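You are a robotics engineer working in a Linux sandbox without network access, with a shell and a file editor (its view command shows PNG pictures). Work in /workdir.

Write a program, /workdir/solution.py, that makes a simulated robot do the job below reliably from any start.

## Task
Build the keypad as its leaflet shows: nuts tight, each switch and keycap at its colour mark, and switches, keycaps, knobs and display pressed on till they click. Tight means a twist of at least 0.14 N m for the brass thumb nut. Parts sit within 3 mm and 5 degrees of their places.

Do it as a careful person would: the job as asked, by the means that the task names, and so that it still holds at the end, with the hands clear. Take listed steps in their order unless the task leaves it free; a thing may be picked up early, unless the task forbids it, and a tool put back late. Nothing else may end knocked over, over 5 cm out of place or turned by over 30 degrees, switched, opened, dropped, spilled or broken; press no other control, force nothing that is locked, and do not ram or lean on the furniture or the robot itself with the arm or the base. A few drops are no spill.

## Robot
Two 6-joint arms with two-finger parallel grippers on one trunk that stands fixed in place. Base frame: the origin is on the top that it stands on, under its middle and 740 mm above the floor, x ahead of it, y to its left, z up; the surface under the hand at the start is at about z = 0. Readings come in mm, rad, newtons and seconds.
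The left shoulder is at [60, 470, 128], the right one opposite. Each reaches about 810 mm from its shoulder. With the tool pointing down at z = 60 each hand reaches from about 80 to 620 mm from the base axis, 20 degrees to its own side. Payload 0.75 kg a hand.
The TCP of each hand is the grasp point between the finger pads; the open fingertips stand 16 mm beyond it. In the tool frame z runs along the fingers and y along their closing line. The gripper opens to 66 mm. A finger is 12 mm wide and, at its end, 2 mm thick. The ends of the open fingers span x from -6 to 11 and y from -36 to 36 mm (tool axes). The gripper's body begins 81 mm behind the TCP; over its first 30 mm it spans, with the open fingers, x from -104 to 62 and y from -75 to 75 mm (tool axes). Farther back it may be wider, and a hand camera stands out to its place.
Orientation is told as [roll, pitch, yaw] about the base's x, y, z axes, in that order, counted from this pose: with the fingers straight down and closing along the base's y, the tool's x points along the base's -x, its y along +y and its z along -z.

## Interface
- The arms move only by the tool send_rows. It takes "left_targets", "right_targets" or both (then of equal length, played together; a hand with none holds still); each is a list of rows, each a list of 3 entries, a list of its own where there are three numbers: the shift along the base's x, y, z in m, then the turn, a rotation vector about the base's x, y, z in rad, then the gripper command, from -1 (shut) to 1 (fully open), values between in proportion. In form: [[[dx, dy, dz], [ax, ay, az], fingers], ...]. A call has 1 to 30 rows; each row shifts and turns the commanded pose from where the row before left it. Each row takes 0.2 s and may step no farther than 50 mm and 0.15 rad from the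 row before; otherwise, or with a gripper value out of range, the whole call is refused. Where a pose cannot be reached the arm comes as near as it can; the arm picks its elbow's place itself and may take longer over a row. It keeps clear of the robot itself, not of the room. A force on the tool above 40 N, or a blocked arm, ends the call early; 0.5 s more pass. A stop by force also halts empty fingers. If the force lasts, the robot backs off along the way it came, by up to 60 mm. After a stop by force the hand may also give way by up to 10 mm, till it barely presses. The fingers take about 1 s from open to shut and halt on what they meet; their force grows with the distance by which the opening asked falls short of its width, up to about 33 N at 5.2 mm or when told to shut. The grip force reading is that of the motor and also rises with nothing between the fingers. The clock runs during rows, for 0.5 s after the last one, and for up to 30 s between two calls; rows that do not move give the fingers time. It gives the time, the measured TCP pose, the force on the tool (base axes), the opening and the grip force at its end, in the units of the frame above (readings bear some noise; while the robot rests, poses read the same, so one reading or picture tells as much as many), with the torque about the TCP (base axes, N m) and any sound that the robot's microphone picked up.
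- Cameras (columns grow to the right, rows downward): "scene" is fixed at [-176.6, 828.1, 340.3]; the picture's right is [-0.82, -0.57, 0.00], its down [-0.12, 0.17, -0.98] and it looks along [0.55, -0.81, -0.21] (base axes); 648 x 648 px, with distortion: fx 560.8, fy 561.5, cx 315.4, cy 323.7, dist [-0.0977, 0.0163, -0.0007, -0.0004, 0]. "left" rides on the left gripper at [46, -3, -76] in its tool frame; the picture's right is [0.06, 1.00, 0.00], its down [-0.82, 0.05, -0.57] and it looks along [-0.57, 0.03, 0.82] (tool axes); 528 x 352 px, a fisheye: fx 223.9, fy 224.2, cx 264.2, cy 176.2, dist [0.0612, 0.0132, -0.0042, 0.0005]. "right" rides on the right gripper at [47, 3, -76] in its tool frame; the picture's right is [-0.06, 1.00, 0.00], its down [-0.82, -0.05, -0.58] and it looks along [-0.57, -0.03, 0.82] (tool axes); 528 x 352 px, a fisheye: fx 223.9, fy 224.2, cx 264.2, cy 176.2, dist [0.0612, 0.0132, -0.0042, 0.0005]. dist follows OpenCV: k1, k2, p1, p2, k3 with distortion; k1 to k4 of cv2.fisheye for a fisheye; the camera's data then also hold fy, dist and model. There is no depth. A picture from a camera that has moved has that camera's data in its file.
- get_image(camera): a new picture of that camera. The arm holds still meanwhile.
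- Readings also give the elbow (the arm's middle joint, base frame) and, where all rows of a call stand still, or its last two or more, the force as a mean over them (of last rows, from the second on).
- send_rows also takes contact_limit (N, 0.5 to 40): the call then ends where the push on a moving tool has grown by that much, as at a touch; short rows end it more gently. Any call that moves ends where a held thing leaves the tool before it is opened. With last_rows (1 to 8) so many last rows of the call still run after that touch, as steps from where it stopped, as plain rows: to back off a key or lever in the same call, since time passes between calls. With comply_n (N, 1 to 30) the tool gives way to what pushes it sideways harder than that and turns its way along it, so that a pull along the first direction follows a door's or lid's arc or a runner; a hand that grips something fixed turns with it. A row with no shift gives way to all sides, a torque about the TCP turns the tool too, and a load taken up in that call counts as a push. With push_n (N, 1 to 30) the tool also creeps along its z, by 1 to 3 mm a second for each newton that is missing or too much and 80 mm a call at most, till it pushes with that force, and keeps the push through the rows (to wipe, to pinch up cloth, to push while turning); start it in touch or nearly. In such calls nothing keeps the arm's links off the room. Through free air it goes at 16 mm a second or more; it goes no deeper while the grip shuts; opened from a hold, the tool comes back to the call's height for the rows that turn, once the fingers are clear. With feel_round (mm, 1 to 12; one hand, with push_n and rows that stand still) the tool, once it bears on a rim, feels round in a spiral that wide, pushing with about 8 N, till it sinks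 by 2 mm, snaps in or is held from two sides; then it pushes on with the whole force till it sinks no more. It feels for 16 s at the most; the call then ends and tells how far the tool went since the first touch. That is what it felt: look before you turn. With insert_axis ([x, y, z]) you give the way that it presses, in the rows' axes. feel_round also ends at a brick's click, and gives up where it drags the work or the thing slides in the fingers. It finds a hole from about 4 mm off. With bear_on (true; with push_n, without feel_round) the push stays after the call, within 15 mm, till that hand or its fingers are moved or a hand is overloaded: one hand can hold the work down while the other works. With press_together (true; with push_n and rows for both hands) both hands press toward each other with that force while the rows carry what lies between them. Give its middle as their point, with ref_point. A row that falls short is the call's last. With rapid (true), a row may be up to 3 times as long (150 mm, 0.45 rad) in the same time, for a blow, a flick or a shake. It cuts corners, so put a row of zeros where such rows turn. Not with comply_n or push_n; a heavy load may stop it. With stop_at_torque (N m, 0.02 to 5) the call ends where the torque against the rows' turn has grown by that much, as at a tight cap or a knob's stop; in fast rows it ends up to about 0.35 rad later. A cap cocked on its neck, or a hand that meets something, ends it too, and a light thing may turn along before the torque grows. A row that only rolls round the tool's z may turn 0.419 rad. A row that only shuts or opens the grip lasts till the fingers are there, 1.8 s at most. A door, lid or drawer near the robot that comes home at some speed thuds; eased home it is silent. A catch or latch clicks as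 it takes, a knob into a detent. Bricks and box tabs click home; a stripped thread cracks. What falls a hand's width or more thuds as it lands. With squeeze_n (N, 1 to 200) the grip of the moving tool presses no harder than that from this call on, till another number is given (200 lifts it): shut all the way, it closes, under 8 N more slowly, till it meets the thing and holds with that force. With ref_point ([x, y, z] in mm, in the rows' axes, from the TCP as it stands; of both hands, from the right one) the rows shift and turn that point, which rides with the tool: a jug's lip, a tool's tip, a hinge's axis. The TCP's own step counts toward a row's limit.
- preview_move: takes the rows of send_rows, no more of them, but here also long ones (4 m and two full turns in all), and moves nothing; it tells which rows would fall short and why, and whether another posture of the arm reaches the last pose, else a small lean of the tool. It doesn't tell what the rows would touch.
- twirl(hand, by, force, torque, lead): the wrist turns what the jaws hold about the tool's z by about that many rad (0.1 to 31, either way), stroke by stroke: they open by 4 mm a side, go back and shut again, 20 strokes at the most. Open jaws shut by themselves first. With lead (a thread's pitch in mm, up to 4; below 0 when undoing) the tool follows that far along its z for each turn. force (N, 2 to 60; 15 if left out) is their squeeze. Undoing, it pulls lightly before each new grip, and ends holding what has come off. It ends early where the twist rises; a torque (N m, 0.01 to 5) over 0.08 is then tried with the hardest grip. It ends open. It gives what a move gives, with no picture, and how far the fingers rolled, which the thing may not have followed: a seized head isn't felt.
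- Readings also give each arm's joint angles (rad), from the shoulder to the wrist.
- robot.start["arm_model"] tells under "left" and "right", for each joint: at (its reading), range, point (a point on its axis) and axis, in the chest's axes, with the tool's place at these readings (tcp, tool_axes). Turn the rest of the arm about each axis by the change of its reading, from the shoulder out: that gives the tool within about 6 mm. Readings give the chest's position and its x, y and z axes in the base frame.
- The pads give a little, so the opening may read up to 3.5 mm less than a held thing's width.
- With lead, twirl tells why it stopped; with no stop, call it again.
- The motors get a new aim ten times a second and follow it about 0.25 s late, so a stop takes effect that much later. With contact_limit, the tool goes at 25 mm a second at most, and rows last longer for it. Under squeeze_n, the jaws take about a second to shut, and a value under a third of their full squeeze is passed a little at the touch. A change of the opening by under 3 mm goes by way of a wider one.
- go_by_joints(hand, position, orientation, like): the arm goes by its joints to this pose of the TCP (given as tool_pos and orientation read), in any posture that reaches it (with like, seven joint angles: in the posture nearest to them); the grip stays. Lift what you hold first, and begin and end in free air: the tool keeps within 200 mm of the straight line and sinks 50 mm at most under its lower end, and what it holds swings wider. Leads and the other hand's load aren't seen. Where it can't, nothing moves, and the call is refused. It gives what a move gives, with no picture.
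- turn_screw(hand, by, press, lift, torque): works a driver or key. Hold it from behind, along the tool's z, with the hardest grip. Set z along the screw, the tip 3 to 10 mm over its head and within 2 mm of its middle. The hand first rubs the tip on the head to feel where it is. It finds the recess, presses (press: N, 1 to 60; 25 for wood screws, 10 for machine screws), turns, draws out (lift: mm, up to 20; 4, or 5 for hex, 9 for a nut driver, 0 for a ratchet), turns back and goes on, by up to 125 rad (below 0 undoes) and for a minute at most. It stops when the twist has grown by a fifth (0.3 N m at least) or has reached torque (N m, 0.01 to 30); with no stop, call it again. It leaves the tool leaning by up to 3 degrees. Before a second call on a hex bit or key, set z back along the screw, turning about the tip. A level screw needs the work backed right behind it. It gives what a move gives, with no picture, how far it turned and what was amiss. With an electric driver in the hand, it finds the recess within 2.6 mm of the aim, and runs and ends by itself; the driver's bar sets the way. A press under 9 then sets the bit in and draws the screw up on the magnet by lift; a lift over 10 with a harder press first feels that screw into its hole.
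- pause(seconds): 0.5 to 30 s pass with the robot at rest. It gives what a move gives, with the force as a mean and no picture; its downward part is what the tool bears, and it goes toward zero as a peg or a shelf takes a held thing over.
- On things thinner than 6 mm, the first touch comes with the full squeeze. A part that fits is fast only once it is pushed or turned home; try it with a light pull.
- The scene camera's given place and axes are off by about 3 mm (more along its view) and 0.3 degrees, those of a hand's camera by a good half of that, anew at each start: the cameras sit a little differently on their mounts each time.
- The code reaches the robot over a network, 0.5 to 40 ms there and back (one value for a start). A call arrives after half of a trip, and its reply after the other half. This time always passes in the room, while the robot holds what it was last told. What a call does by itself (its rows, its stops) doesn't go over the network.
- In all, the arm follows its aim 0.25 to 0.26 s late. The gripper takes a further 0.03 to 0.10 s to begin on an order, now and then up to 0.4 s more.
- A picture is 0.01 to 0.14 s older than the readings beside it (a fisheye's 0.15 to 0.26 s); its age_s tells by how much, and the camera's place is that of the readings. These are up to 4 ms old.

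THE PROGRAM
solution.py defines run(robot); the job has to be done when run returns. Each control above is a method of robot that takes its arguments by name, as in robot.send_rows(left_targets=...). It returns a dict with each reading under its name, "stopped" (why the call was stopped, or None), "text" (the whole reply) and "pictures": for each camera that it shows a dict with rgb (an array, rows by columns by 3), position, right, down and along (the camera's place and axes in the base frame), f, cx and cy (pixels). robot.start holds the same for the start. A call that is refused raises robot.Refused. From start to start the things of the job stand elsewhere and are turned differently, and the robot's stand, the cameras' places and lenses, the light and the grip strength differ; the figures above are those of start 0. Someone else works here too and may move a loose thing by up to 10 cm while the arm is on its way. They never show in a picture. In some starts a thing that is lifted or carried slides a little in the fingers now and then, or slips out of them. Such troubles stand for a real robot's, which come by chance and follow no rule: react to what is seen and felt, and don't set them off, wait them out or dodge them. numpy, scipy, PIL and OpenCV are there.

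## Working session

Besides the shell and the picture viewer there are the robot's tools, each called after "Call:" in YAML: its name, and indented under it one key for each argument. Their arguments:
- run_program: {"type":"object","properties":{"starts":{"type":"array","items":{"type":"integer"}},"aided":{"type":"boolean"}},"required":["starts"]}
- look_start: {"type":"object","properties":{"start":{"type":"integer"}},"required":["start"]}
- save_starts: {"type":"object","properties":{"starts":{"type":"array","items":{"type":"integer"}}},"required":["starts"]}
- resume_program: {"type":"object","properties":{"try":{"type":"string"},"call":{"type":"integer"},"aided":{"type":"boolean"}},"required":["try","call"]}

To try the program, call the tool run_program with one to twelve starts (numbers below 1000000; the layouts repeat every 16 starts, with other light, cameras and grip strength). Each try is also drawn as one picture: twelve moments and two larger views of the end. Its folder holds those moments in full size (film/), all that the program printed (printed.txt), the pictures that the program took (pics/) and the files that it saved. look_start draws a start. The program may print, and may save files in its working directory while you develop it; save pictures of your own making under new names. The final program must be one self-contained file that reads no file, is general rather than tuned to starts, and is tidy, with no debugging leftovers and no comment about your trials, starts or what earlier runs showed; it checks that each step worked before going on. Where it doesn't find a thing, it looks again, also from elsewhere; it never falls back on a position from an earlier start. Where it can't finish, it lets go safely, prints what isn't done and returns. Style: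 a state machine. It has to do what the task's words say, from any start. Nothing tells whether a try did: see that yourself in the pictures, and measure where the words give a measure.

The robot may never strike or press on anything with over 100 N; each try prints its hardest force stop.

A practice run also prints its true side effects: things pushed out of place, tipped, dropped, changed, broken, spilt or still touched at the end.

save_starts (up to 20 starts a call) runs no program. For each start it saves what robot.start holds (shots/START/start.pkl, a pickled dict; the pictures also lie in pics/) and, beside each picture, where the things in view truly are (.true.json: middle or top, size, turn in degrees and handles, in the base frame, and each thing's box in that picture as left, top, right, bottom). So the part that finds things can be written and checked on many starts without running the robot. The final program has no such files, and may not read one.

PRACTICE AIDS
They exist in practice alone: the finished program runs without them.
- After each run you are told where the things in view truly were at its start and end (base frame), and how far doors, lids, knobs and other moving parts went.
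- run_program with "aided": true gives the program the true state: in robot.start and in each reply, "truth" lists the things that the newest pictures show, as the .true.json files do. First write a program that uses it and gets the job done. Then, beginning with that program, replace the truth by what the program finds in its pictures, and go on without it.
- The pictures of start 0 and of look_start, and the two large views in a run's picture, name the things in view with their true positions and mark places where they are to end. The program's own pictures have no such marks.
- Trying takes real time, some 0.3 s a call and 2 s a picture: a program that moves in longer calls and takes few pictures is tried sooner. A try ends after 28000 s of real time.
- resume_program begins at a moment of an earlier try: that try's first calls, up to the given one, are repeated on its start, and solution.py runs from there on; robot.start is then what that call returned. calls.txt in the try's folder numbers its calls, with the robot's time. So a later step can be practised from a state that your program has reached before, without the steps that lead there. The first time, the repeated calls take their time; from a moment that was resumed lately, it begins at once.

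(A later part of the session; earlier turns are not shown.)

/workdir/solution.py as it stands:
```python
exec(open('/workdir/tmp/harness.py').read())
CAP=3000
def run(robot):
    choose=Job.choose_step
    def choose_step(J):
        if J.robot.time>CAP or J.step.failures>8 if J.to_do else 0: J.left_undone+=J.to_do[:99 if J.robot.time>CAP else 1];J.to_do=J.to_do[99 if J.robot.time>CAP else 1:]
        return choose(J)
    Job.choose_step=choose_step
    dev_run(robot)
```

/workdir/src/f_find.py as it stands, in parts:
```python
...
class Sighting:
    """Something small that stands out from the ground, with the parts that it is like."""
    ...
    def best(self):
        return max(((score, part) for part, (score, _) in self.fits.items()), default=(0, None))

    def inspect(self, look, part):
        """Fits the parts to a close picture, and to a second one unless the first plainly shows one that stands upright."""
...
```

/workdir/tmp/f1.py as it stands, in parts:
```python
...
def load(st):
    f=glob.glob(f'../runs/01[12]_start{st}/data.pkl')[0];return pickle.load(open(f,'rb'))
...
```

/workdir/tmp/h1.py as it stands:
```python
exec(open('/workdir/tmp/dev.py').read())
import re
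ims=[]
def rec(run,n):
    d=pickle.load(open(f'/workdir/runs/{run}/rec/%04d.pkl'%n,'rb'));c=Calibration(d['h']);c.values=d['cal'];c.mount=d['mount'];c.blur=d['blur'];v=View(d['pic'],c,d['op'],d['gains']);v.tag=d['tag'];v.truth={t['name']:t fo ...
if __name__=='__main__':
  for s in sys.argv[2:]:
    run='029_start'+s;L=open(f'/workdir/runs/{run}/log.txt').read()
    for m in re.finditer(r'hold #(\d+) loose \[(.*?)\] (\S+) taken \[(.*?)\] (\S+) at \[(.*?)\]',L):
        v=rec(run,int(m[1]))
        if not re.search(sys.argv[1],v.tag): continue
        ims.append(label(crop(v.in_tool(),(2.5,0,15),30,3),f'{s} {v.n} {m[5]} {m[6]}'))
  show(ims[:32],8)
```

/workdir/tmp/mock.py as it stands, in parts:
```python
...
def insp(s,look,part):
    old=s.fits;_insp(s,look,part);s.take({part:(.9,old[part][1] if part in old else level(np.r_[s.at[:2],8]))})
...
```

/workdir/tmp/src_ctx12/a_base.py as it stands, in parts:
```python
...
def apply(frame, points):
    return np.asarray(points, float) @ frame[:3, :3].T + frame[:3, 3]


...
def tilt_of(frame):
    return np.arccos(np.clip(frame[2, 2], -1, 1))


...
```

```bash
cd /workdir; cat > tmp/i2.py <<'EOF'
__name__='x'
exec(open('/workdir/tmp/i1.py').read())
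C=[c for c in pickle.load(open('/workdir/tmp/insp.pkl','rb')) if len(c['ns'])==2 and (c['true'] is not None or c['own']>0.7)]
sel=[c for c in C if c['own']<0.86]+[c for c in C if c['own']>=0.86][::int(sys.argv[2])]
sel=sel[int(sys.argv[1])::2]
for c in sel:
    V=[rec(c['run'],n) for n in c['ns']];t=time.time()
    onk=c['at'][2]>24
    s=Sighting(c['at'].copy(),.5,{},True,24 if onk else None);it=iter(V);s.inspect(lambda e:next(it),c['part'])
    f=s.fits.get(c['part'],(0,np.eye(4)));mid=apply(f[1],SHAPES[c['part'][0]].middle)
    print(c['run'][2:],c['part'],c['ns'][0],'old %.2f new %.2f'%(c['own'],f[0]),'best',s.best()[1] if s.best()[1]!=c['part'] else '','tilt %.0f'%np.degrees(tilt_of(f[1])),'' if c['true'] is None else (mid-c['true']).round(),'%.1fs'%(time.time()-t),flush=True)
EOF
(timeout 560 python3 tmp/i2.py 0 6 > tmp/i2_0.txt 2>&1 & timeout 560 python3 tmp/i2.py 1 6 > tmp/i2_1.txt 2>&1; wait); cat tmp/i2_0.txt tmp/i2_1.txt
```

```text
8_start32 ('switch', 'brown') 352 old 0.79 new 0.79 best  tilt 96 [-4.  0. -1.] 9.6s
8_start34 ('knob', 'grey') 580 old 0.84 new 0.87 best  tilt 9  8.2s
8_start36 ('knob', 'grey') 307 old 0.85 new 0.86 best  tilt 0  5.4s
8_start36 ('switch', 'red') 522 old 0.84 new 0.84 best  tilt 78 [-2. -7. -0.] 8.3s
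8_start39 ('knob', 'grey') 542 old 0.77 new 0.77 best  tilt 10  4.5s
8_start40 ('knob', 'grey') 223 old 0.78 new 0.79 best  tilt 4  4.8s
8_start47 ('knob', 'grey') 521 old 0.83 new 0.85 best  tilt 4  10.4s
9_start48 ('switch', 'blue') 926 old 0.84 new 0.84 best  tilt 95 [-4. -1. -1.] 14.1s
9_start51 ('nut', 'brass') 515 old 0.40 new 0.57 best  tilt 91 [-4.  3.  1.] 4.1s
9_start51 ('nut', 'brass') 607 old 0.42 new 0.57 best  tilt 89 [-4.  3. -1.] 5.3s
9_start52 ('switch', 'green') 668 old 0.77 new 0.76 best  tilt 84 [-0. -5. -0.] 8.1s
9_start52 ('knob', 'grey') 1276 old 0.75 new 0.74 best  tilt 6  4.0s
9_start56 ('switch', 'brown') 623 old 0.81 new 0.81 best  tilt 96 [-6.  2. -2.] 8.7s
9_start57 ('switch', 'blue') 573 old 0.81 new 0.81 best  tilt 75 [ 7. -2. -1.] 8.5s
9_start57 ('switch', 'brown') 1596 old 0.00 new 0.00 best ('cap', 'red') tilt 0 [-362.    7.  -26.] 7.6s
9_start59 ('nut', 'brass') 369 old 0.41 new 0.66 best  tilt 88 [-2.  2. -1.] 5.2s
9_start60 ('switch', 'yellow') 911 old 0.74 new 0.74 best  tilt 76 [-1. -1. -0.] 8.0s
9_start61 ('switch', 'red') 489 old 0.83 new 0.83 best  tilt 98 [ 8. -1. -1.] 8.2s
8_start35 ('cap', 'white') 574 old 0.93 new 0.98 best  tilt 4 [-2.  4. -1.] 6.1s
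9_start48 ('switch', 'blue') 895 old 0.89 new 0.89 best  tilt 139 [-4. -1. -2.] 8.9s
9_start51 ('cap', 'blue') 1241 old 1.06 new 1.09 best  tilt 1 [-3.  3. -1.] 7.7s
9_start52 ('cap', 'brown') 977 old 0.95 new 1.01 best  tilt 1 [ 1. -6. -0.] 7.3s
9_start56 ('switch', 'brown') 595 old 0.90 new 0.90 best  tilt 143 [-7.  2. -2.] 8.0s
9_start58 ('cap', 'green') 752 old 0.99 new 1.03 best  tilt 1  6.4s
9_start60 ('switch', 'white') 824 old 1.02 new 1.02 best  tilt 2 [-1. -2. -0.] 8.3s
9_start63 ('cap', 'white') 1030 old 0.97 new 0.99 best  tilt 3 [10. -5. -1.] 5.6s
8_start34 ('knob', 'grey') 291 old 0.80 new 0.79 best  tilt 3  4.6s
8_start35 ('knob', 'grey') 293 old 0.83 new 0.82 best  tilt 3  5.5s
8_start36 ('switch', 'red') 496 old 0.73 new 0.72 best  tilt 149 [ 1. -7. -1.] 9.3s
8_start39 ('knob', 'grey') 264 old 0.84 new 0.88 best  tilt 7  4.1s
8_start40 ('knob', 'grey') 198 old 0.81 new 0.81 best  tilt 16  4.1s
8_start40 ('switch', 'brown') 317 old 0.81 new 0.81 best  tilt 95 [-6.  2. -2.] 10.3s
9_start48 ('switch', 'brown') 600 old 0.83 new 0.83 best  tilt 96 [-4. -0. -2.] 7.9s
9_start51 ('nut', 'brass') 440 old 0.84 new 0.87 best  tilt 92 [-3.  3. -2.] 6.6s
9_start51 ('nut', 'brass') 530 old 0.67 new 0.68 best  tilt 91 [-4.  3. -1.] 6.5s
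9_start51 ('nut', 'brass') 657 old 0.40 new 0.60 best  tilt 90 [-4.  4. -1.] 6.2s
9_start52 ('switch', 'green') 700 old 0.84 new 0.84 best  tilt 95 [-0. -5. -1.] 9.1s
9_start53 ('switch', 'yellow') 775 old 0.82 new 0.82 best  tilt 74 [-3.  6. -1.] 8.7s
9_start57 ('switch', 'blue') 549 old 0.80 new 0.82 best  tilt 138 [ 8. -4. -0.] 7.9s
9_start57 ('switch', 'white') 678 old 0.73 new 0.73 best  tilt 93 [ 8. -2. -1.] 9.8s
9_start57 ('switch', 'brown') 1600 old 0.00 new 0.00 best ('cap', 'red') tilt 0 [-362.    7.  -26.] 7.0s
9_start59 ('nut', 'brass') 382 old 0.39 new 0.62 best  tilt 92 [-1.  3. -1.] 7.8s
9_start61 ('switch', 'red') 459 old 0.83 new 0.84 best  tilt 94 [ 7. -2. -2.] 8.3s
8_start32 ('switch', 'brown') 324 old 0.86 new 0.86 best  tilt 143 [-4.  1. -1.] 8.3s
8_start40 ('switch', 'brown') 290 old 0.91 new 0.92 best  tilt 141 [-6.  1. -2.] 8.6s
9_start51 ('switch', 'green') 844 old 0.98 new 0.98 best  tilt 3 [-1.  2. -0.] 9.9s
9_start52 ('switch', 'blue') 588 old 0.97 new 0.97 best  tilt 1 [ 0. -5.  0.] 9.6s
9_start53 ('cap', 'white') 932 old 0.92 new 1.00 best  tilt 27 [ 0.  5. -1.] 6.8s
9_start56 ('cap', 'white') 1143 old 0.92 new 0.96 best  tilt 4 [-4.  2. -1.] 6.3s
9_start59 ('switch', 'brown') 749 old 0.95 new 0.95 best  tilt 1 [1. 3. 0.] 8.4s
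9_start61 ('cap', 'brown') 905 old 0.98 new 1.02 best  tilt 106 [ 7. -2. -1.] 5.5s
```

```bash
cd /workdir; cat src/f_find.py
```

```text
# ---------------------------------------------------------------- finding the small parts

# Each part is (kind, paint), in the leaflet's order.
PARTS = ([("nut", "brass")] * 2 + [(kind, colour) for kind in ("switch", "cap") for colour in COLOURS]
         + [("display", "purple")] + [("knob", "grey")] * 2)
PAINT_HUES = {"red": 3, "brown": 20, "brass": 40, "yellow": 43, "green": 127, "blue": 220, "purple": 263}
FAINT_EDGE = 2.5
# How alike a part has to be to count as shown on the keypad.
SHOWN = {"nut": 0.55, "switch": 0.6, "cap": 0.6, "display": 0.6, "knob": 0.5}


def find_mat(views):
    """The corners of the grey mat, as far as it lies on the right arm's side."""
    grid = ground_grid((120, -500), (510, 150), MAT_TOP, 2.0)
    rgb = seen_from_above(views, [view.rgb for view in views], grid)[0]
    grey = (rgb[..., 0] - rgb[..., 2] < 0.15 * rgb.max(axis=2)) & (rgb.max(axis=2) > 90)
    grey = cv2.morphologyEx(grey.astype(np.uint8), cv2.MORPH_OPEN, np.ones((9, 9), np.uint8))
    _, labels, stats, _ = cv2.connectedComponentsWithStats(grey)
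    grey = labels == 1 + np.argmax(stats[1:, cv2.CC_STAT_AREA])
    xs, ys = grid[:, 0, 0], grid[0, :, 1]
    columns, rows = grey.sum(axis=0) > 80, grey.sum(axis=1) > 150
    near, far = xs[grey.argmax(axis=0)], xs[::-1][grey[::-1].argmax(axis=0)]
    slope, *_ = theilslopes(near[columns], ys[columns])
    near, far = (np.median((edge - slope * ys)[columns]) for edge in (near, far))
    end = np.median((ys[grey.argmax(axis=1)] + slope * xs)[rows])
    return apply(level((0, 0, 0), -slope), [(near, end, 0), (far, end, 0), (far, 400, 0), (near, 400, 0)])


def inside(corners, point):
    """How far a point lies inside a polygon; below 0 outside."""
    return cv2.pointPolygonTest(np.array(corners[:, :2], np.float32), (float(point[0]), float(point[1])), True)


def grey_share(view, points):
    """How many of these points show the grey of the mat rather than the table."""
    pixels = view.project(points)
    colours = sample(view.rgb, pixels)[view.shows(pixels)]
    return np.mean(np.r_[colours[:, 0] - colours[:, 2] < 0.15 * colours.max(axis=1), 0.5])


def floors_at(view, at):
    """The heights on which a small part may rest here, by the colour of the ground around it."""
    grey = grey_share(view, np.vstack([at + circle(diameter, 0) for diameter in (38, 48)]))
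    return [MAT_TOP] if grey > 0.8 else [0.0] if grey < 0.2 else [MAT_TOP, 0.0]


def strangeness(view):
    """How much each pixel differs from the ground around it."""
    total = cv2.blur(np.dstack([view.rgb, np.ones_like(view.free)]) * view.free[..., None], (41, 41))
    filled = np.where(view.free[..., None] > 0, view.rgb, total[..., :3] / (total[..., 3:] + 1e-6))
    width = int(55 * view.focal[0] / view.camera[2, 3]) | 1
    ground = cv2.medianBlur(np.clip(filled * 0.8, 0, 255).astype(np.uint8), min(width, 151)) / np.float32(0.8)
    return misfit(view.rgb - shaded(ground, view.rgb)).astype(np.float32)


def blobs(views, region):
    """The places where something small and round stands out from the ground, and how clearly."""
    cell, width = 1.5, 8 / 1.5
    grid = ground_grid(region[0], region[1], 12, cell)
    image = cv2.GaussianBlur(seen_from_above(views, [strangeness(view) for view in views], grid)[0], (0, 0), width)
    xx, yy, xy = (cv2.Sobel(image, cv2.CV_32F, *order) / 4 for order in ((2, 0), (0, 2), (1, 1)))
    roundness = (-(xx + yy) / 2 - np.hypot((xx - yy) / 2, xy)) * width ** 2
    peaks = (roundness == cv2.dilate(roundness, np.ones((21, 21), np.uint8))) & (roundness > 0.1)
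    return list(zip(grid[peaks], roundness[peaks]))


def clear_views(views, at, count):
    """The nearest views that show all of a small part here."""
    ring = at + circle(26, 0)
    usable = [view for view in views if near_camera(view, at, 1.3) and view.shows(view.project(ring)).mean() > 0.85]
    return sorted(usable, key=lambda view: np.linalg.norm(view.camera[:3, 3] - at))[:count]


def edge_field(rgb):
    """For each pixel the direction of its edge, as a doubled angle; 1 long where the edge is clear."""
    image = cv2.GaussianBlur(rgb.astype(np.float32) @ CONTRAST.T, (0, 0), 0.6)
    across, down = cv2.Sobel(image, -1, 1, 0) / 8, cv2.Sobel(image, -1, 0, 1) / 8
    field = np.dstack([np.sum(across ** 2 - down ** 2, axis=2), np.sum(2 * across * down, axis=2)])
    return field / (np.sum(across ** 2 + down ** 2, axis=2, keepdims=True) + np.float32(FAINT_EDGE ** 2))


class Matcher:
    """Compares the edges of a drawn part with those of a picture, up to some mm around a point."""

    def __init__(self, view, at, shape, around):
        radius = np.linalg.norm(shape.size) / 2
        self.view, self.at, self.shape = view, at, shape
        self.small, large = Patch(view, at, radius), Patch(view, at, radius + around)
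        self.field = edge_field(large.rgb) * cv2.erode(large.free, np.ones((5, 5), np.uint8))[..., None]
        self.power = np.sum(self.field ** 2, axis=2)

    def match(self, frame):
        """How alike the edges are at best, from 0 to 1, and the pose shifted sideways to that place."""
        drawn = self.small.paint(self.shape, frame, self.shape.inks, np.float32((100, 100, 160)))
        template = edge_field(drawn)
        covered = cv2.dilate((drawn[..., 2] < 130).astype(np.float32), np.ones((3, 3), np.uint8))
        power = cv2.matchTemplate(self.power, covered, cv2.TM_CCORR) + np.sum(template ** 2)
        scores = 2 * cv2.matchTemplate(self.field, template, cv2.TM_CCORR) / power
        _, score, _, pixel = cv2.minMaxLoc(scores)
        pixel = self.view.project(self.at) + pixel - (len(scores) - 1) / 2
        return score, pose(self.view.on_plane(self.view.rays(pixel), self.at[2]) - self.at) @ frame


def paint_of(patches, kind, frame):
    """The paint, among those of this kind of part, that its colour comes nearest to; None if it is like none."""
    shape, totals = SHAPES[kind], np.full((2, 4), 1e-6)
    for patch in patches:
        cover = patch.cover(shape, frame)[..., 1:]
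        glare = (patch.rgb.min(axis=2) > 175) & (kind in ("nut", "knob", "display"))
        for material in (BODY, BLACK):
            weights = cover[..., shape.materials[1:] == material].sum(axis=2) ** 4 * patch.free * (1 - 0.95 * glare)
            totals[material] += np.r_[np.tensordot(weights, patch.rgb), weights.sum()]
    body, black = (totals[:, :3] / totals[:, 3:]).astype(np.float32)
    if body.max() < 45 or kind == "switch" and black.max() > 0.8 * body.max():
        return None
    hue, saturation, _ = cv2.cvtColor(body.reshape(1, 1, 3), cv2.COLOR_RGB2HSV).ravel()
    paints = [paint for other, paint in PARTS if other == kind]
    if saturation < (0.1 if shape.mirrors and not 80 < hue < 170 else 0.24):
        return next((paint for paint in paints if paint not in PAINT_HUES), None)
    apart = {paint: abs(wrap(hue - PAINT_HUES[paint], 360)) for paint in paints if paint in PAINT_HUES}
    return min((paint for paint in apart if apart[paint] < 35), key=apart.get, default=None)


def patches_of(views, kind, frame):
    shape = SHAPES[kind]
    return [Patch(view, apply(frame, shape.middle), np.linalg.norm(shape.size) / 2 + 7) for view in views]


def likeness(views, kind, frame):
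    """How well a part in this pose matches the edges in the pictures."""
    shape = SHAPES[kind]
    return float(np.mean([Matcher(view, apply(frame, shape.middle), shape, 0).match(frame)[0] for view in views]))


def guesses(view, at, kind, floor, tilts, around):
    """For each tilt, how alike the best match is and its pose; the best first."""
    shape, found = SHAPES[kind], []
    for tilt in np.radians(tilts):
        period = 2 * np.pi if tilt % np.pi else shape.period
        frames = [shape.resting(at, floor, yaw, tilt) for yaw in np.arange(0, period - 0.01, np.pi / 12).tolist() or [0]]
        middle = view.on_plane(view.rays(view.project(at)), apply(frames[0], shape.middle)[2])
        matcher = Matcher(view, middle, shape, around)
        found.append(max((matcher.match(pose(np.r_[(middle - at)[:2], 0]) @ frame) for frame in frames), key=first))
    return sorted(found, key=first, reverse=True)


def standing_parts(view, at, floor, around):
    """For each part that may stand here, a keycap also on its head: how alike it is, and its pose."""
    fits = {}
    for kind, shape in SHAPES.items():
        score, frame = guesses(view, at, kind, floor, (0, 180) if kind == "cap" else (0,), around + 6 * (kind == "display"))[0]
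        patches = patches_of([view], kind, frame)
        paint = score > 0.4 and paint_of(patches, kind, frame)
        if paint:
            frame = fit_shape(patches, (kind, paint), frame, (2, 2, 0, 0, 0, 0.15 * bool(shape.period)), (1, 0))
            fits[kind, paint] = max(score, likeness([view], kind, frame)) + 0.1 * (paint in ("grey", "white")), frame
    return fits


def lying_parts(views, at, floor, kind):
    """The same for one kind of part in any way that it can lie or lean, from two pictures."""
    shape, fits = SHAPES[kind], {}

    def fitted(frame, margins):
        patches = patches_of(views, kind, frame)
        paint = paint_of(patches, kind, frame)
        if paint:
            spreads = (4, 4, 4, 0.25, 0.25, 0.25 * bool(shape.period or tilt_of(frame)))
            frame = fit_shape(patches, (kind, paint), frame, spreads, margins)
            pale = paint in ("grey", "white") and tilt_of(frame) < 1
            paint, fit = paint_of(patches, kind, frame), (likeness(views, kind, frame) + 0.1 * pale, frame)
        if paint:
            fits[kind, paint] = max(fit, fits.get((kind, paint), fit), key=first)

    for view, other in (views, views[::-1]):
        for _, frame in guesses(view, at, kind, floor, shape.rests, 18)[:3]:
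            sight = unit(apply(frame, shape.middle) - view.camera[:3, 3])
            along_sight = [pose(sight * depth) @ frame for depth in np.arange(-12, 6.1, 1.5)]
            fitted(max(along_sight, key=lambda entry: likeness([other], kind, entry)), (2, 2, 1, 1, 0, 0))
    for _, frame in list(fits.values()):
        fitted(frame, (1, 1, 0, 0))
    return fits


def knob_places(views, region):
    """The places that look like a knob, which hardly stands out from the mat but by its edges."""
    found = []
    for at in ground_grid(region[0], region[1], 15, 30.0).reshape(-1, 3):
        for view in clear_views(views, at, 1):
            score, frame = guesses(view, at, "knob", MAT_TOP, (0,), 18)[0]
            found += [(apply(frame, (0, 0, 4)), score)] if score > 0.45 else []
    return sorted(found, key=lambda entry: -entry[1])


class Sighting:
    """Something small that stands out from the ground, with the parts that it is like."""

    def __init__(self, at, clearness, fits, disturbed=False, floor=None):
        self.at, self.clearness = at, clearness
        self.disturbed = disturbed      # whether it may have fallen or been knocked
        self.floor = floor              # about how high it rests, if it lies on the keypad
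        self.ruled_out, self.views = set(), []
        self.take(fits)

    def take(self, fits):
        """Takes over these fits, each a likeness and a pose by its part, and the place of a convincing one."""
        self.fits = fits
        score, part = self.best()
        if score > 0.75:
            self.at = apply(fits[part][1], SHAPES[part[0]].middle)

    def best(self):
        return max(((score, part) for part, (score, _) in self.fits.items()), default=(0, None))

    def inspect(self, look, part):
        """Fits the parts to a close picture, and to a second one unless the first plainly shows one that stands upright."""
        self.views = [look([])]
        floors = [self.floor] if self.floor else floors_at(self.views[0], self.at)
        self.take(standing_parts(self.views[0], self.at, np.mean(floors), 14))
        score, seen = self.best()
        plain = score > (0.86 if seen == part else 0.97) and tilt_of(self.fits[seen][1]) < 1
        if not plain or self.disturbed or self.floor or len(floors) > 1:
            self.views.append(look(self.views))
            kinds = {kind for kind, paint in PARTS if paint == part[1] or self.fits.get((kind, paint), (0,))[0] > 0.7}
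            self.take({found: fit for kind in kinds for found, fit in lying_parts(self.views, self.at, np.mean(floors), kind).items()})

    def rating(self, part):
        """How likely this is the part. What is like no part may still be one that lies on its side."""
        own = self.fits.get(part, (0,))[0]
        rival = max([score for other, (score, _) in self.fits.items() if other != part], default=0)
        same_paint = any(paint == part[1] for _, paint in self.fits)
        odd = 0.3 * min(self.clearness, 0.6) + 0.2 * same_paint + 0.2
        return max(own, odd) - 2 * max(rival - max(own, 0.75), 0) + 0.4 * (self.disturbed and own > 0)


def find_sightings(views, footprint, region):
    """The small things that lie in a region, outside the footprint of the case."""
    places, sightings = blobs(views, region), []
    for at, _ in knob_places(views, region):
        places += [(at, 0.1)] if all(np.linalg.norm((at - other)[:2]) > 10 for other, _ in places) else []
    for at, clearness in places:
        if beside_feet(at) > 12 and inside(footprint, at) < -6 and clear_views(views, at, 1):
            options = [standing_parts(view, at, np.mean(floors_at(view, at)), 8) for view in clear_views(views, at, 2)]
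            fits = {part: fit for option in options for part, fit in option.items()
                    if fit[0] >= max(other.get(part, fit)[0] for other in options)}
            sightings.append(Sighting(at, clearness, fits))
    return distinct(sightings)


def find_strays(views, case, part, mounted):
    """Sightings of a part that may have fallen onto the keypad; mounted are the places of parts that look like it."""
    kind, floor, sightings = part[0], case[2, 3] + 14, []
    for at in apply(case, ground_grid((-110, -22), (111, 23), 20, 22.0).reshape(-1, 3)):
        for view in clear_views(views, at, 1):
            score, frame = guesses(view, at, kind, floor, SHAPES[kind].rests, 12)[0]
            middle = apply(frame, SHAPES[kind].middle)
            if (score > SHOWN[kind] and paint_of(patches_of([view], kind, frame), kind, frame) == part[1]
                    and all(np.linalg.norm((middle - place)[:2]) > 10 for place in mounted)):
                sightings.append(Sighting(middle, 0.3, {part: (score, frame)}, score > 0.78, floor))
    return distinct(sightings)[:2]


def distinct(sightings):
    """One sighting for each place, the most convincing first."""
    kept = []
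    for sighting in sorted(sightings, key=lambda entry: -entry.best()[0]):
        kept += [sighting] if all(np.linalg.norm((sighting.at - other.at)[:2]) > 14 for other in kept) else []
    return kept
```

```bash
cd /workdir; cat src/e_small.py; cat tmp/harness.py
```

```text
# ---------------------------------------------------------------- the small parts, fitted by drawing them

BODY, BLACK = 0, 1
FINE = 3    # drawn points to a pixel's side
# Colour differences count more than differences of brightness.
CONTRAST = np.array([(0.35, 0.35, 0.35), (0.9, -0.9, 0), (0.5, 0.5, -1.0)], np.float32)


# The colour of each paint where the mat is MAT_GREY, and the least and the most light that it gives back.
PAINTS = {"red": ((172, 58, 52), 0.35, 1.5), "brown": ((118, 71, 48), 0.35, 1.4),
          "blue": ((56, 90, 160), 0.35, 1.5), "white": ((188, 182, 172), 0.5, 1.5),
          "green": ((60, 126, 68), 0.35, 1.5), "yellow": ((188, 150, 52), 0.35, 1.5),
          "brass": ((140, 103, 30), 0.25, 2.0), "grey": ((150, 149, 148), 0.3, 1.7),
          "purple": ((100, 62, 160), 0.3, 1.5), "black": ((40, 39, 38), 0.2, 1.3)}


def nearest_shade(colours, paint):
    """The nearest colours that a paint can take in light, shade and gloss."""
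    colour, least, most = PAINTS[paint]
    metric = CONTRAST.T @ CONTRAST
    toward, white = metric @ colour / (colour @ metric @ colour), metric.sum(axis=0) / metric.sum()
    gloss = 0
    for _ in range(4):
        shade = np.clip((colours - gloss) @ toward, least, most)[..., None] * colour
        gloss = np.clip((colours - shade) @ white, 0, 50)[..., None]
    return shade + gloss


def misfit(difference):
    """A robust measure of colour differences."""
    return np.log1p(np.sum((difference @ CONTRAST.T) ** 2, axis=-1) / 15 ** 2)


def shaded(background, rgb):
    """The background, darkened where a shadow explains the picture better."""
    share = np.sum(rgb * background, axis=-1) / (np.sum(background ** 2, axis=-1) + 1)
    return background * np.clip(share, 0.75, 1)[..., None]


class Shape:
    """A stack of solids, each given as (lower ring, upper ring, material, dark inlay or None)."""

    def __init__(self, solids, period, rests, mirrors=False):
        self.period, self.rests = period, rests     # the turn after which it looks alike; tilts it can lie at
        self.mirrors = mirrors                      # whether its top may glare
        self.materials, self.faces, corners = [BODY], [], []
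        for lower, upper, material, inlay in solids:
            count, group = len(lower), max(1, len(lower) // 6)
            faces = [([lower[i], lower[(i + 1) % count], upper[(i + 1) % count], upper[i]], material, i % group == 0)
                     for i in range(count)]
            faces += [(lower[::-1], material, True), (upper, material, True)]
            faces += [] if inlay is None else [(inlay, BLACK, True)]
            for ring, face_material, own_colour in faces:
                if own_colour:
                    self.materials.append(face_material)
                span = slice(len(corners), len(corners) + len(ring))
                self.faces.append((span, len(self.materials) - 1, lower[0, 2], upper[0, 2]))
                corners.extend(ring)
        self.corners, self.materials = np.array(corners), np.array(self.materials)
        self.anchors = np.array([self.corners[face[0]][0] for face in self.faces])
        self.normals = np.array([np.cross(*np.diff(self.corners[face[0]][:3], axis=0)) for face in self.faces])
        self.spans = np.array([face[2:] for face in self.faces])
        # Colours to draw it in when only its edges matter.
        self.inks = np.zeros((len(self.materials) - 1, 3))
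        for face, normal in zip(self.faces, unit(self.normals)):
            shade = 25 * abs(normal[2]) + 10 * bool(period) * abs(normal[0])
            self.inks[face[1] - 1] = np.array((100, 100, 100) if self.materials[face[1]] == BODY else (20, 20, 20)) + shade
        self.height = self.corners[:, 2].max()
        self.middle = np.array([0, 0, self.height / 2])
        self.size = np.ptp(self.corners, axis=0)

    def resting(self, at, floor, yaw=0.0, tilt=0.0):
        """Its pose when it lies on the floor with its middle over this point."""
        frame = level((0, 0, 0), yaw) @ pose(turn=(tilt, 0, 0))
        frame[:2, 3] = at[:2] - apply(frame, self.middle)[:2]
        frame[2, 3] = floor - self.lowest(frame)
        return frame

    def lowest(self, frame):
        return apply(frame, self.corners)[:, 2].min()

    def moved(self, frame, step):
        """The pose nudged about the part's middle."""
        return nudged(frame @ pose(self.middle), step) @ pose(-self.middle)


class Patch:
    """The piece of a picture around a small part."""

    def __init__(self, view, at, radius):
        self.view = view
        self.scale = view.focal[0] / np.linalg.norm(at - view.camera[:3, 3])
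        half = int(radius * self.scale) + 4
        self.corner, self.size = np.round(view.project(at)) - half, 2 * half + 1
        grid = self.corner + np.stack(np.meshgrid(np.arange(self.size), np.arange(self.size)), axis=-1)
        self.rgb, self.free = sample(view.rgb, grid), view.shows(grid).astype(np.float32)
        cell = np.arange(self.size * FINE) // FINE
        self.cells = (cell[:, None] * self.size + cell).ravel()

    def _draw(self, shape, frame, inks):
        """A finely drawn picture of the part, each face in its ink."""
        pixels = (self.view.project(apply(frame, shape.corners)) - self.corner + 0.5) * FINE - 0.5
        pixels = np.round(np.clip(pixels, -3000, 3000) * 8).astype(np.int32)
        eye = (self.view.camera[:3, 3] - frame[:3, 3]) @ frame[:3, :3]
        facing = np.flatnonzero(np.sum((eye - shape.anchors) * shape.normals, axis=1) > 0)
        farness = np.abs(np.clip(eye[2], shape.spans[facing, 0], shape.spans[facing, 1]) - eye[2])
        canvas = np.zeros((self.size * FINE, self.size * FINE, len(inks[0])), np.uint8)
        for index in facing[np.argsort(-farness, kind="stable")]:
            span, label = shape.faces[index][:2]
            cv2.fillConvexPoly(canvas, pixels[span], inks[label - 1], shift=3)
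        return canvas

    def cover(self, shape, frame):
        """Each pixel's share of the background and of each face."""
        count = len(shape.materials)
        labels = self._draw(shape, frame, [(label,) for label in range(1, count)]).ravel()
        shares = np.bincount(self.cells * count + labels, minlength=self.size ** 2 * count).astype(np.float32)
        return cv2.GaussianBlur(shares.reshape(self.size, self.size, count) / FINE ** 2, (0, 0), self.view.blur)

    def paint(self, shape, frame, colours, background):
        """The picture that the part would give."""
        drawn = self._draw(shape, frame, np.c_[colours / 1.25, np.full(len(colours), 255)].tolist())
        drawn = cv2.resize(drawn, (self.size, self.size), interpolation=cv2.INTER_AREA).astype(np.float32)
        drawn = cv2.GaussianBlur(drawn, (0, 0), self.view.blur)
        return 1.25 * drawn[..., :3] + (1 - drawn[..., 3:] / 255) * background

    def around(self, cover, margin):
        """The pixels on the part or within margin mm of it."""
        outside = (cover[..., 0] > 0.5).astype(np.uint8)
        return cv2.distanceTransform(outside, cv2.DIST_L2, 3) < margin * self.scale + 2 * self.view.blur + 0.5

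    def filled_in(self, hole):
        """The picture with the hole filled in from its surroundings."""
        total = np.dstack([self.rgb, np.ones_like(self.free)]) * (~hole * self.free)[..., None]
        near = cv2.GaussianBlur(total, (0, 0), 1.5)
        total = near + 0.02 * cv2.blur(near, (11, 11)) + 1e-4 * total.mean(axis=(0, 1))
        return total[..., :3] / (total[..., 3:] + 1e-12)

    def face_colours(self, cover, background, shape, paint):
        """The colour of each face that explains the picture best, kept near what its paint can look like."""
        faces = cover[..., 1:].reshape(self.size ** 2, -1)
        rest = (self.rgb - cover[..., :1] * background).reshape(-1, 3)
        weighted = faces.T * self.free.ravel()
        overlap, seen = weighted @ faces, weighted @ rest
        mean = seen.sum(axis=0) / (overlap.sum() + 1e-6)
        colours = np.linalg.solve(overlap + 0.3 * np.eye(len(overlap)), seen + 0.3 * mean)
        allowed = np.where(shape.materials[1:, None] == BLACK, nearest_shade(colours, "black"),
                           nearest_shade(colours, paint))
        if shape.mirrors and colours[-2:].max() > 1.1 * MAT_GREY:
            allowed[-2:] = colours[-2:]
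        return np.clip(allowed + np.clip(colours - allowed, -6, 6), 0, 315)


def fit_shape(patches, part, frame, spreads, margins=(3, 3, 2, 1, 0, 0, 0), prior=None):
    """Fits a small part's pose to pictures, from coarse to fine.

    spreads tells how far the pose may be off the prior; 0 holds a value. A margin tells, for one round,
    how far the pose may still be off."""
    shape, prior = SHAPES[part[0]], frame if prior is None else prior
    spreads = np.array(spreads, float)
    free = np.flatnonzero(spreads)
    step = step_to(prior @ pose(shape.middle), frame @ pose(shape.middle))
    probes = np.array([1, 1, 1.5, 0.1, 0.1, 0.1]) * 0.7 / patches[0].scale
    for margin in margins:
        slopes, errors = [], []
        for patch in patches:
            cover = patch.cover(shape, shape.moved(prior, step))
            region = patch.around(cover, margin)
            background = patch.filled_in(region)
            colours = patch.face_colours(cover, background, shape, part[1])

            def filtered(image):
                image = image @ CONTRAST.T * patch.free[..., None]
                if margin:
                    image = cv2.GaussianBlur(image, (0, 0), 0.5 * margin * patch.scale)
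                else:
                    image = image - 0.8 * cv2.blur(image, (9, 9))
                return image[region].ravel()

            def drawn(offset):
                return patch.paint(shape, shape.moved(prior, step + offset), colours, background)

            errors.append(filtered(drawn(0) - patch.rgb))
            slopes.append([filtered(drawn(probe / 2) - drawn(-probe / 2)) / probe.sum() for probe in np.diag(probes)[free]])
        change = robust_step(np.hstack(slopes).T, np.concatenate(errors), 40.0 if margin else 15.0, step[free],
                             spreads[free] / 4)
        limit = (3 + 2 * margin) * probes[free]
        step[free] += np.clip(1.3 * change, -limit, limit)
    return shape.moved(prior, step)


# tilts at which a part can lie are in degrees
SHAPES = {
    "switch": Shape([(square(12.2, 12.2, 0), square(13.8, 13.8, 1), BLACK, None),
                     (square(13.8, 13.8, 1), square(13.8, 13.8, 5), BLACK, None),
                     (square(15.6, 15.6, 5), square(13.9, 13.9, 11), BODY, square(7, 7, 11)),
                     (square(3.9, 1.3, 11), square(3.9, 1.3, 15), BODY, None),
                     (square(1.3, 3.9, 11), square(1.3, 3.9, 15), BODY, None)], np.pi / 2, (0, 30, 70, 96, 120, 144)),
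    "cap": Shape([(square(17.4, 17.4, 0), square(13.2, 13.2, 9.4), BODY, square(4.4, 4.4, 0)[::-1])], np.pi / 2,
                 (0, 20, 40, 102, 180)),
    "nut": Shape([(circle(11, 0), circle(11, 3.6), BODY, None),
                  (circle(19.6, 3.6), circle(19.6, 13), BODY, circle(5.5, 13))], 0, (0, 25, 90, 115, 180), True),
    "knob": Shape([(circle(20, 0), circle(20, 12.8), BODY, None),
                   (circle(20, 12.8), circle(17.6, 14), BODY, None)], 0, (0, 25, 90), True),
    "display": Shape([(square(37.5, 17.6, 0), square(37.5, 17.6, 9), BODY, square(31.9, 11.8, 9))], np.pi,
                     (0, 25, 90, 180), True),
}
# dev harness: exec'd inside solution.py during development
exec(open('/workdir/tmp/dev.py').read())
import re,traceback
LOG=open('log.txt','w')
def log(*a): print(*a,file=LOG,flush=True)
def start_no(): return int(os.getcwd().split('start')[-1].split('_')[0])
def text(r): return ' '.join(l for l in r['text'].split('\n') if not re.match(r'(left_|right_|chest|time:|stops so far|hardest press|(left|right) joints allow)',l)).strip()[:200]
def ps(F): return '%s %s'%(F[:3,3].round(1),np.degrees(Rotation.from_matrix(F[:3,:3]).as_euler('xyz')).round(1))
class Spy:
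    def __init__(s,robot): s.r=robot;s.start=robot.start;s.n=0;s.truth={};s.Refused=robot.Refused;s.last=None;s.time=0;s.tag=''
    def __getattr__(s,name):
        f=getattr(s.r,name)
        def call(**k):
            r=f(**k);s.n+=1;s.last=r;s.time=r.get('time',s.time)
            for t in r.get('truth') or []: s.truth[t['name']]=t
            if (name!='get_image' or 'heard' in r['text']) and text(r): log('  #%d'%s.n,name,{a:b for a,b in k.items() if a.startswith('stop')} or '','|',text(r))
            return r
        return call
def _look(a):
    r=a.listen(a.robot.get_image(camera=a.side));p=r['pictures'][a.side]
    d=dict(h=a.side,pic=p,tag=a.robot.tag,op=float(a.reading('opening')),truth=r.get('truth'),cal=a.calibration.values.copy(),mount=a.calibration.mount,gains=a.gains,blur=a.calibration.blur)
    os.makedirs('rec',exist_ok=True);pickle.dump(d,open('rec/%04d.pkl'%a.robot.n,'wb'))
    v=View(p,a.calibration,float(a.reading('opening')),a.gains);v.n=a.robot.n;return v
Arm.look=_look
def traced(cls):
    import functools
    for name in 'survey clear_way move_case find_board pick_board start_nut lay_board put_board_back check_board find_part pick_part set_part_down check_hold align_part press_part press_from_above check_part run_nut_down take_nut_anew tighten_nut recover lose_part finish take_back final_check'.split():
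        if not hasattr(cls,name): continue
        def wrap_(f,name):
            @functools.wraps(f)
            def g(s):
                s.robot.tag=name+' '+(s.step.name if s.to_do else '');log('%s #%d t=%.0f cpu=%.0f wall=%.0f'%(s.robot.tag,s.robot.n,s.robot.time,time.process_time(),time.time()-T0));return f(s)
            return g
        setattr(cls,name,wrap_(getattr(cls,name),name))
T0=time.time();traced(Job)
def dev_run(robot,prepare=None):
    import contextlib
    J=Job(Spy(robot))
    if prepare: prepare(J)
    try:
        with contextlib.redirect_stdout(LOG): J.run()
    except Exception: log(traceback.format_exc())
    log('END t=%.0f'%J.robot.time)
```

```bash
cd /workdir; cat src/d_boards.py; cat tmp/g1.py; cat tmp/g6.py | head -50; cat tmp/wrap_full.py
```

```text
# ---------------------------------------------------------------- the large parts, followed by their outlines

def score_image(view, name):
    """An image that is high on things of this look and low around them."""
    if name not in view.scores:
        red, green, blue = cv2.split(view.rgb)
        brightest = np.maximum(np.maximum(red, green), blue)
        greenness = 2 * np.maximum(green - np.maximum(red, blue), 0)
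        view.scores.update(green=greenness, plain=-greenness,
                           pink=np.maximum(np.minimum(red - green, 3 * (blue - green) + 30), 0),
                           orange=np.maximum(red - green / 2 - blue / 2, 0), bright=brightest, dark=-brightest)
    return view.scores[name]


def square(length, width, height=0.0, middle=(0, 0)):
    corners = np.array([(-1, -1), (1, -1), (1, 1), (-1, 1)]) * (length / 2, width / 2) + middle
    return np.c_[corners, np.full(4, height)]


def circle(diameter, height, middle=(0, 0)):
    angles = np.arange(18) * np.pi / 9
    return np.c_[diameter / 2 * np.c_[np.cos(angles), np.sin(angles)] + middle, np.full(18, height)]


def block(ring, bottom):
    """The lowest and the highest corner of the box under a ring."""
    return np.array([np.r_[ring.min(axis=0)[:2], bottom], ring.max(axis=0)])


class Outline:
    """Points on the top edge of a solid or of a hole in it; the look tells the solid from what lies beside it."""

    def __init__(self, look, ring, depth=0.0, hole=False, step=3.0):
        self.look, self.ring, self.depth, self.hole, self.step = look, ring, depth, hole, step
        ring = ring[::-1] if hole else ring
        if len(ring) == 4:
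            self.points, self.directions = trace(np.vstack([ring, ring[:1]]), step, margin=1.5)
        else:
            self.points, self.directions = ring, unit(np.roll(ring, -1, axis=0) - np.roll(ring, 1, axis=0))
        self.outward = np.cross(self.directions, (0, 0, 1))

    def shifted(self, by):
        return Outline(self.look, self.ring + by, self.depth, self.hole, self.step)


class Board:
    """A large flat part.

    seat is its origin in the case's frame, blocks hide its outlines, and areas are (look, ring, weight) for the
    search from above."""

    def __init__(self, name, size, seat, outlines, blocks, areas):
        self.name, self.size, self.seat = name, np.array(size, float), np.array(seat, float)
        self.outlines, self.blocks, self.areas = outlines, blocks, areas
        top = square(*size)
        self.rim = trace(np.vstack([top, top[:1]]), 10.0)[0]


NEAR, WIDE = (6, 4, 3, 2, 2), (16, 12, 8, 6, 4, 3, 2, 2)    # how far edges are sought, in pixels, round by round
COLOURS = ("red", "brown", "blue", "white", "green", "yellow")
KEY_X = dict(zip(COLOURS, (np.arange(6) - 2.5) * 19.05))
RACK_TOP, CASE_FEET = 20.0, 2.0
STUD_X, STUD_Y, STUD_TOP = (-76, 76), -15.0, 22.0
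ENCODERS = [(-104, 14), (104, 14)]
RIM = square(244, 6, 15.5, (0, 32))
MARKS = {colour: square(14.2, 5.5, 2, (x, -12.2)) for colour, x in KEY_X.items()}
HEADER = square(12, 5, 5.6, (0, 16))
COMPONENTS = [HEADER, square(10, 10, 2.8, (-57, 18))] + [square(12, 12, 8.1, at) for at in ENCODERS]
INSET = np.array([(0.3,), (-0.3,)])     # keeps a block from hiding its own outline
CASE = Board("case", (244, 70, 10), (0, 0, 0),
             [Outline("dark", square(244, 70, 10), 10), Outline("orange", RIM, 5.5)],
             [block(RIM, 10) + INSET],
             [("dark", square(244, 64, 10, (0, -3)), 1), ("orange", RIM, 10)])
CIRCUIT = Board("circuit board", (232, 56, 1.6), (0, STUD_Y + 13, 10),
                [Outline("green", square(232, 56, 1.6), 1.6)]
                + [Outline("plain", ring, ring[0, 2] - 1.6, step=2.0) for ring in COMPONENTS]
                + [Outline("green", circle(5.8, 1.6, (x, -13)), 1.6, hole=True) for x in STUD_X],
                [block(ring, 1) + INSET for ring in COMPONENTS] + [block(square(7, 7, 20, at), 2) for at in ENCODERS],
                [("green", square(232, 56, 1.6), 1)] + [("green", ring, -6) for ring in COMPONENTS])
DAMPER = Board("damper", (172, 28, 3), (0, STUD_Y, 11.6),
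               [Outline("pink", square(172, 28, 3), 3), Outline("pink", square(112.6, 16.6, 3), 3, hole=True)]
               + [Outline("pink", circle(5.8, 3, (x, 0)), 3, hole=True) for x in STUD_X], [],
               [("pink", square(172, 28, 3), 1), ("pink", square(112, 16, 3), -1.5)])
PLATE = Board("switch plate", (176, 31, 2), (0, STUD_Y, 14.6),
              [Outline("dark", square(176, 31, 2), 2)]
              + [Outline("bright", ring, step=1.5) for colour, ring in MARKS.items() if colour != "brown"], [],
              [("dark", square(176, 31, 2), 1), ("dark", square(190, 45, 2), -0.4)]
              + [(colour, MARKS[colour], 10) for colour in ("red", "blue", "green", "yellow")])
BOARDS = (CIRCUIT, DAMPER, PLATE)


def stack(boards, blocks=()):
    """The case with these boards on it, as one part."""
    outlines, blocks = list(CASE.outlines), CASE.blocks + list(blocks)
    for board in boards:
        blocks += [entry + board.seat for entry in board.blocks]
        blocks.append(block(square(*board.size), 0) + board.seat + INSET)
        shown = {CIRCUIT: board.outlines[:-2], DAMPER: board.outlines[:PLATE not in boards], PLATE: board.outlines[1:]}[board]
        outlines += [outline.shifted(board.seat) for outline in shown]
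    areas = [("green", square(232, 56, 11.6, CIRCUIT.seat[:2]), 1), ("orange", RIM, 10),
             ("green", square(*PLATE.size, PLATE.seat[:2]), -1)]
    return Board("keypad", CASE.size, CASE.seat, outlines, blocks, areas if boards else CASE.areas)


def hidden(eye, points, blocks):
    """Which points the blocks hide from the eye."""
    result = np.zeros(len(points), bool)
    toward = eye - points
    toward[np.abs(toward) < 1e-6] = 1e-6
    for low, high in blocks:
        first, second = (low - points) / toward, (high - points) / toward
        enter, leave = np.minimum(first, second).max(axis=1), np.maximum(first, second).min(axis=1)
        result |= (enter < leave) & (leave > 0.01) & (enter < 1)
    return result


def measure_outlines(view, board, frame, reach):
    """Finds the outlines near where they are expected.

    Returns the points in the part's frame, where the picture has them, weighted edge normals, whether they lie on
    edges that run along or across the part, and how many points of either sort should have shown."""
    eye = apply(inverse(frame), view.camera[:3, 3])
    rows, expected = [], 0
    for outline in board.outlines:
        # Where a side shows, a narrow one blurs into the top edge; of a wide one the lower edge is taken.
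        drop = np.outer((np.sum((eye - outline.points) * outline.outward, axis=1) > 0) * outline.depth, (0, 0, 1))
        directions = outline.directions @ frame[:3, :3].T
        pixels, normals = view.edge_normals(apply(frame, outline.points), directions)
        side = np.abs(np.sum((view.project(apply(frame, outline.points - drop)) - pixels) * normals, axis=1))
        wide = (side > 5) | (outline.look in ("dark", "plain"))
        points = outline.points - drop * np.where(wide, 1, 0.5)[:, None]
        pixels, normals = view.edge_normals(apply(frame, points), directions)
        offsets, strength = find_edges(score_image(view, outline.look), pixels, normals, reach)
        found = pixels + normals * offsets[:, None]
        usable = ~hidden(eye, points, board.blocks) & near_camera(view, apply(frame, points), 2.2)
        usable &= view.shows(found - 2.5 * normals) & view.shows(found + 2.5 * normals)
        sorts = np.abs(outline.directions[:, :2]) > 0.7
        expected += sorts[usable].sum(axis=0)
        usable &= (strength > 10) & (np.abs(offsets) < reach)
        weights = 1 / np.hypot(1, np.where(wide, np.minimum(side, 1.5), side))
        rows.append((points[usable], found[usable], (normals * weights[:, None])[usable], sorts[usable]))
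    return [np.vstack(column) for column in zip(*rows)] + [expected]


def follow_outlines(views, board, frame, spreads, reaches=(8, 6, 4, 3, 2, 2)):
    """Fits a part's pose to pictures; spreads tells how far it may be off, in the part's own axes.

    Returns the pose, and the shares of its lengthwise and of its crosswise edges that the pictures bear out."""
    step = np.zeros(6)
    for reach in reaches:
        measured = [measure_outlines(view, board, frame @ pose(step[:3], step[3:]), reach) for view in views]

        def misses(values):
            trial = frame @ pose(values[:3], values[3:])
            return np.concatenate([np.sum((view.project(apply(trial, points)) - found) * normals, axis=1)
                                   for view, (points, found, normals, *_) in zip(views, measured)])

        for _ in range(2):
            errors, slopes = jacobian(misses, step, [0.01] * 3 + [1e-4] * 3)
            step = step + robust_step(slopes, errors, reach / 4, step, np.array(spreads) / 3)
    good = np.vstack([entry[3] for entry in measured])[np.abs(errors) < 0.8].sum(axis=0)
    follow_outlines.last=(good,sum(entry[4] for entry in measured))  #dbg
    return frame @ pose(step[:3], step[3:]), good / (5 + sum(entry[4] for entry in measured))


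def look_mask(view, look):
    """1 where a picture has this look, below 0 where it has not."""
    if look == "dark":
        bluish_gloss = (view.rgb[..., 2] - view.rgb[..., 0] - 14) / 6
        dark = np.maximum((105 + score_image(view, look)) / 20, bluish_gloss)
        return np.clip(dark, -1, 1) * (1 - colour_mask(view.rgb, "green"))
    if look == "orange":
        return np.clip((score_image(view, look) - 85) / 20, -0.2, 1)
    if look in ("green", "pink"):
        return np.clip((score_image(view, look) - 22) / 12, -1, 1)
    return 1.2 * cv2.dilate(colour_mask(view.rgb, look), np.ones((3, 3), np.uint8)).astype(np.float32) - 0.2


def seen_from_above(views, images, grid):
    """The mean of the images where they show the grid's points, and the sum of their weights."""
    total, weights = 0, 0
    for view, image in zip(views, images):
        pixels = view.project(grid)
        weight = view.shows(pixels) & near_camera(view, grid, 1.5)
        weight = weight * (view.camera[2, 3] - grid[..., 2]) / np.linalg.norm(grid - view.camera[:3, 3], axis=-1)
        total, weights = total + (sample(image, pixels).T * weight.T ** 2).T, weights + weight ** 2
    return (total.T / (weights.T + 1e-3)).T.astype(np.float32), weights


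def search_board(views, board, floor, region=BENCH):
    """The score and the pose of the best match for a part that lies on a floor of this height."""
    cell, reach = 2.0, 66
    grid = ground_grid(region[0], region[1], floor + board.areas[0][1][0, 2] + 1, cell)
    evidence = {look: seen_from_above(views, [look_mask(view, look) for view in views], grid)[0]
                for look in {area[0] for area in board.areas}}
    for image in evidence.values():
        image[beside_feet(grid) < 15] = -1
    best = []
    for yaw in np.radians(np.arange(0, 360, 4)):
        score = 0
        for look, image in evidence.items():
            kernel = np.zeros((2 * reach + 1, 2 * reach + 1), np.float32)
            for _, ring, weight in (area for area in board.areas if area[0] == look):
                corners = np.round((apply(level((0, 0, 0), yaw), ring)[:, 1::-1] / cell + reach) * 8).astype(np.int32)
                kernel += weight * cv2.fillConvexPoly(np.zeros_like(kernel), corners, 1, shift=3)
            score = score + cv2.filter2D(image, -1, kernel, borderType=cv2.BORDER_CONSTANT)
        at = np.unravel_index(np.argmax(score), score.shape)
        best.append((score[at], level(np.r_[grid[at][:2], floor], yaw)))
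    return max(best, key=lambda entry: entry[0])


def locate(views, board, floors, region):
    """Searches pictures for a large part, which may lean. Returns its pose and how well that is borne out."""
    leans = board in BOARDS
    spreads, found = (8, 8, 10, 0.45 if leans else 0.01, 0.05 if leans else 0.01, 0.05), []
    for floor in floors:
        seed = search_board(views, board, floor, region)[1]
        for roll in (0, 0.45, -0.45) if leans else (0,):
            found += [follow_outlines(views, board, seed @ level((0, 0, 0), yaw) @ pose(turn=(roll, 0, 0)), spreads, WIDE[1:])
                      for yaw in (0, np.pi)]
            frame, shares = max(found, key=lambda entry: min(entry[1]))
            if min(shares) > 0.48:
                log('  locate',board.name,len(found),ps(frame),shares.round(2))  #dbg
                return frame, shares
    log('  locate (poor)',board.name,ps(frame),shares.round(2))  #dbg
    return frame, shares
exec(open('/workdir/tmp/dev.py').read())
fr=level((154.8,-362.6,0),np.radians(2.5))
o=grips('right','switch',fr,[])
print(len(o))
for g in o[:40]:
    t=g.part@g.tool;j=joints_for('right',t)
    print('%.2f'%g.cost,g.direct,g.gap,ps(t@hand_down((0,0,0))),j.round(2),'strain %.2f'%strain('right',t),'body',(reach_of('right',apply(t,GRIPPER_BODY)).min()).round(),'wrist',reach_of('right',apply(t,(0,0,-200))).round(), 'up90 %.2f'%strain('right',raised(t,70)))
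exec(open('/workdir/tmp/g5.py').read().replace("__name__=='__main__'","0"))
from scipy.optimize import minimize
Ts=np.array([raised(d['T'],h) for d in F for h in (100,70,35,0)]);Y=np.array([k in d['rows'] for d in F for k in (1,2,3,4)]);G=np.array([d['gap'] for d in F for k in range(4)])
def dist(P,kind,p):
    q=P-(60,-470,0)
    if kind=='sphere': return np.linalg.norm(q-(p[0],p[1],p[2]),axis=-1)
    if kind=='cyl': return np.hypot(np.maximum(np.hypot(q[...,0]-p[0],q[...,1])-p[1],0),np.maximum(q[...,2]-p[2],0))
    if kind=='box': return np.linalg.norm(np.maximum(np.abs(q)-p[:3],0),axis=-1)
def room(p,kind):
    out=[]
    for x,y,z,r in p[3:].reshape(-1,4):
        for s in (1,-1): out.append(dist(Ts[:,:3,:3]@(x,s*y,z)+Ts[:,:3,3],kind,p)-r)
    return np.min(out,0)
for kind,p0 in (('sphere',[0,0,0,0,40,0,130,0,60,-60,130]),('cyl',[0,90,30,0,40,0,40,0,60,-60,40]),('box',[80,80,30,0,40,0,40,0,60,-60,40])):
    p=np.array(p0,float)
    for sc in (6,3,1.5):
        p=minimize(lambda p:np.logaddexp(0,np.where(Y,1,-1)*room(p,kind)/sc).mean(),p,method='BFGS',options=dict(maxiter=80,eps=1e-3)).x
    r=room(p,kind);print(kind,p.round(1),'err',((r<0)!=Y).mean(),'worst',np.percentile(r[Y],[99,100]).round(1),np.percentile(r[~Y],[1,0]).round(1))
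exec(open('/workdir/tmp/harness.py').read())
CAP=3000
def run(robot):
    choose=Job.choose_step
    def choose_step(J):
        if J.robot.time>CAP or J.step.failures>8 if J.to_do else 0: J.left_undone+=J.to_do[:99 if J.robot.time>CAP else 1];J.to_do=J.to_do[99 if J.robot.time>CAP else 1:]
        return choose(J)
    Job.choose_step=choose_step
    dev_run(robot)
```

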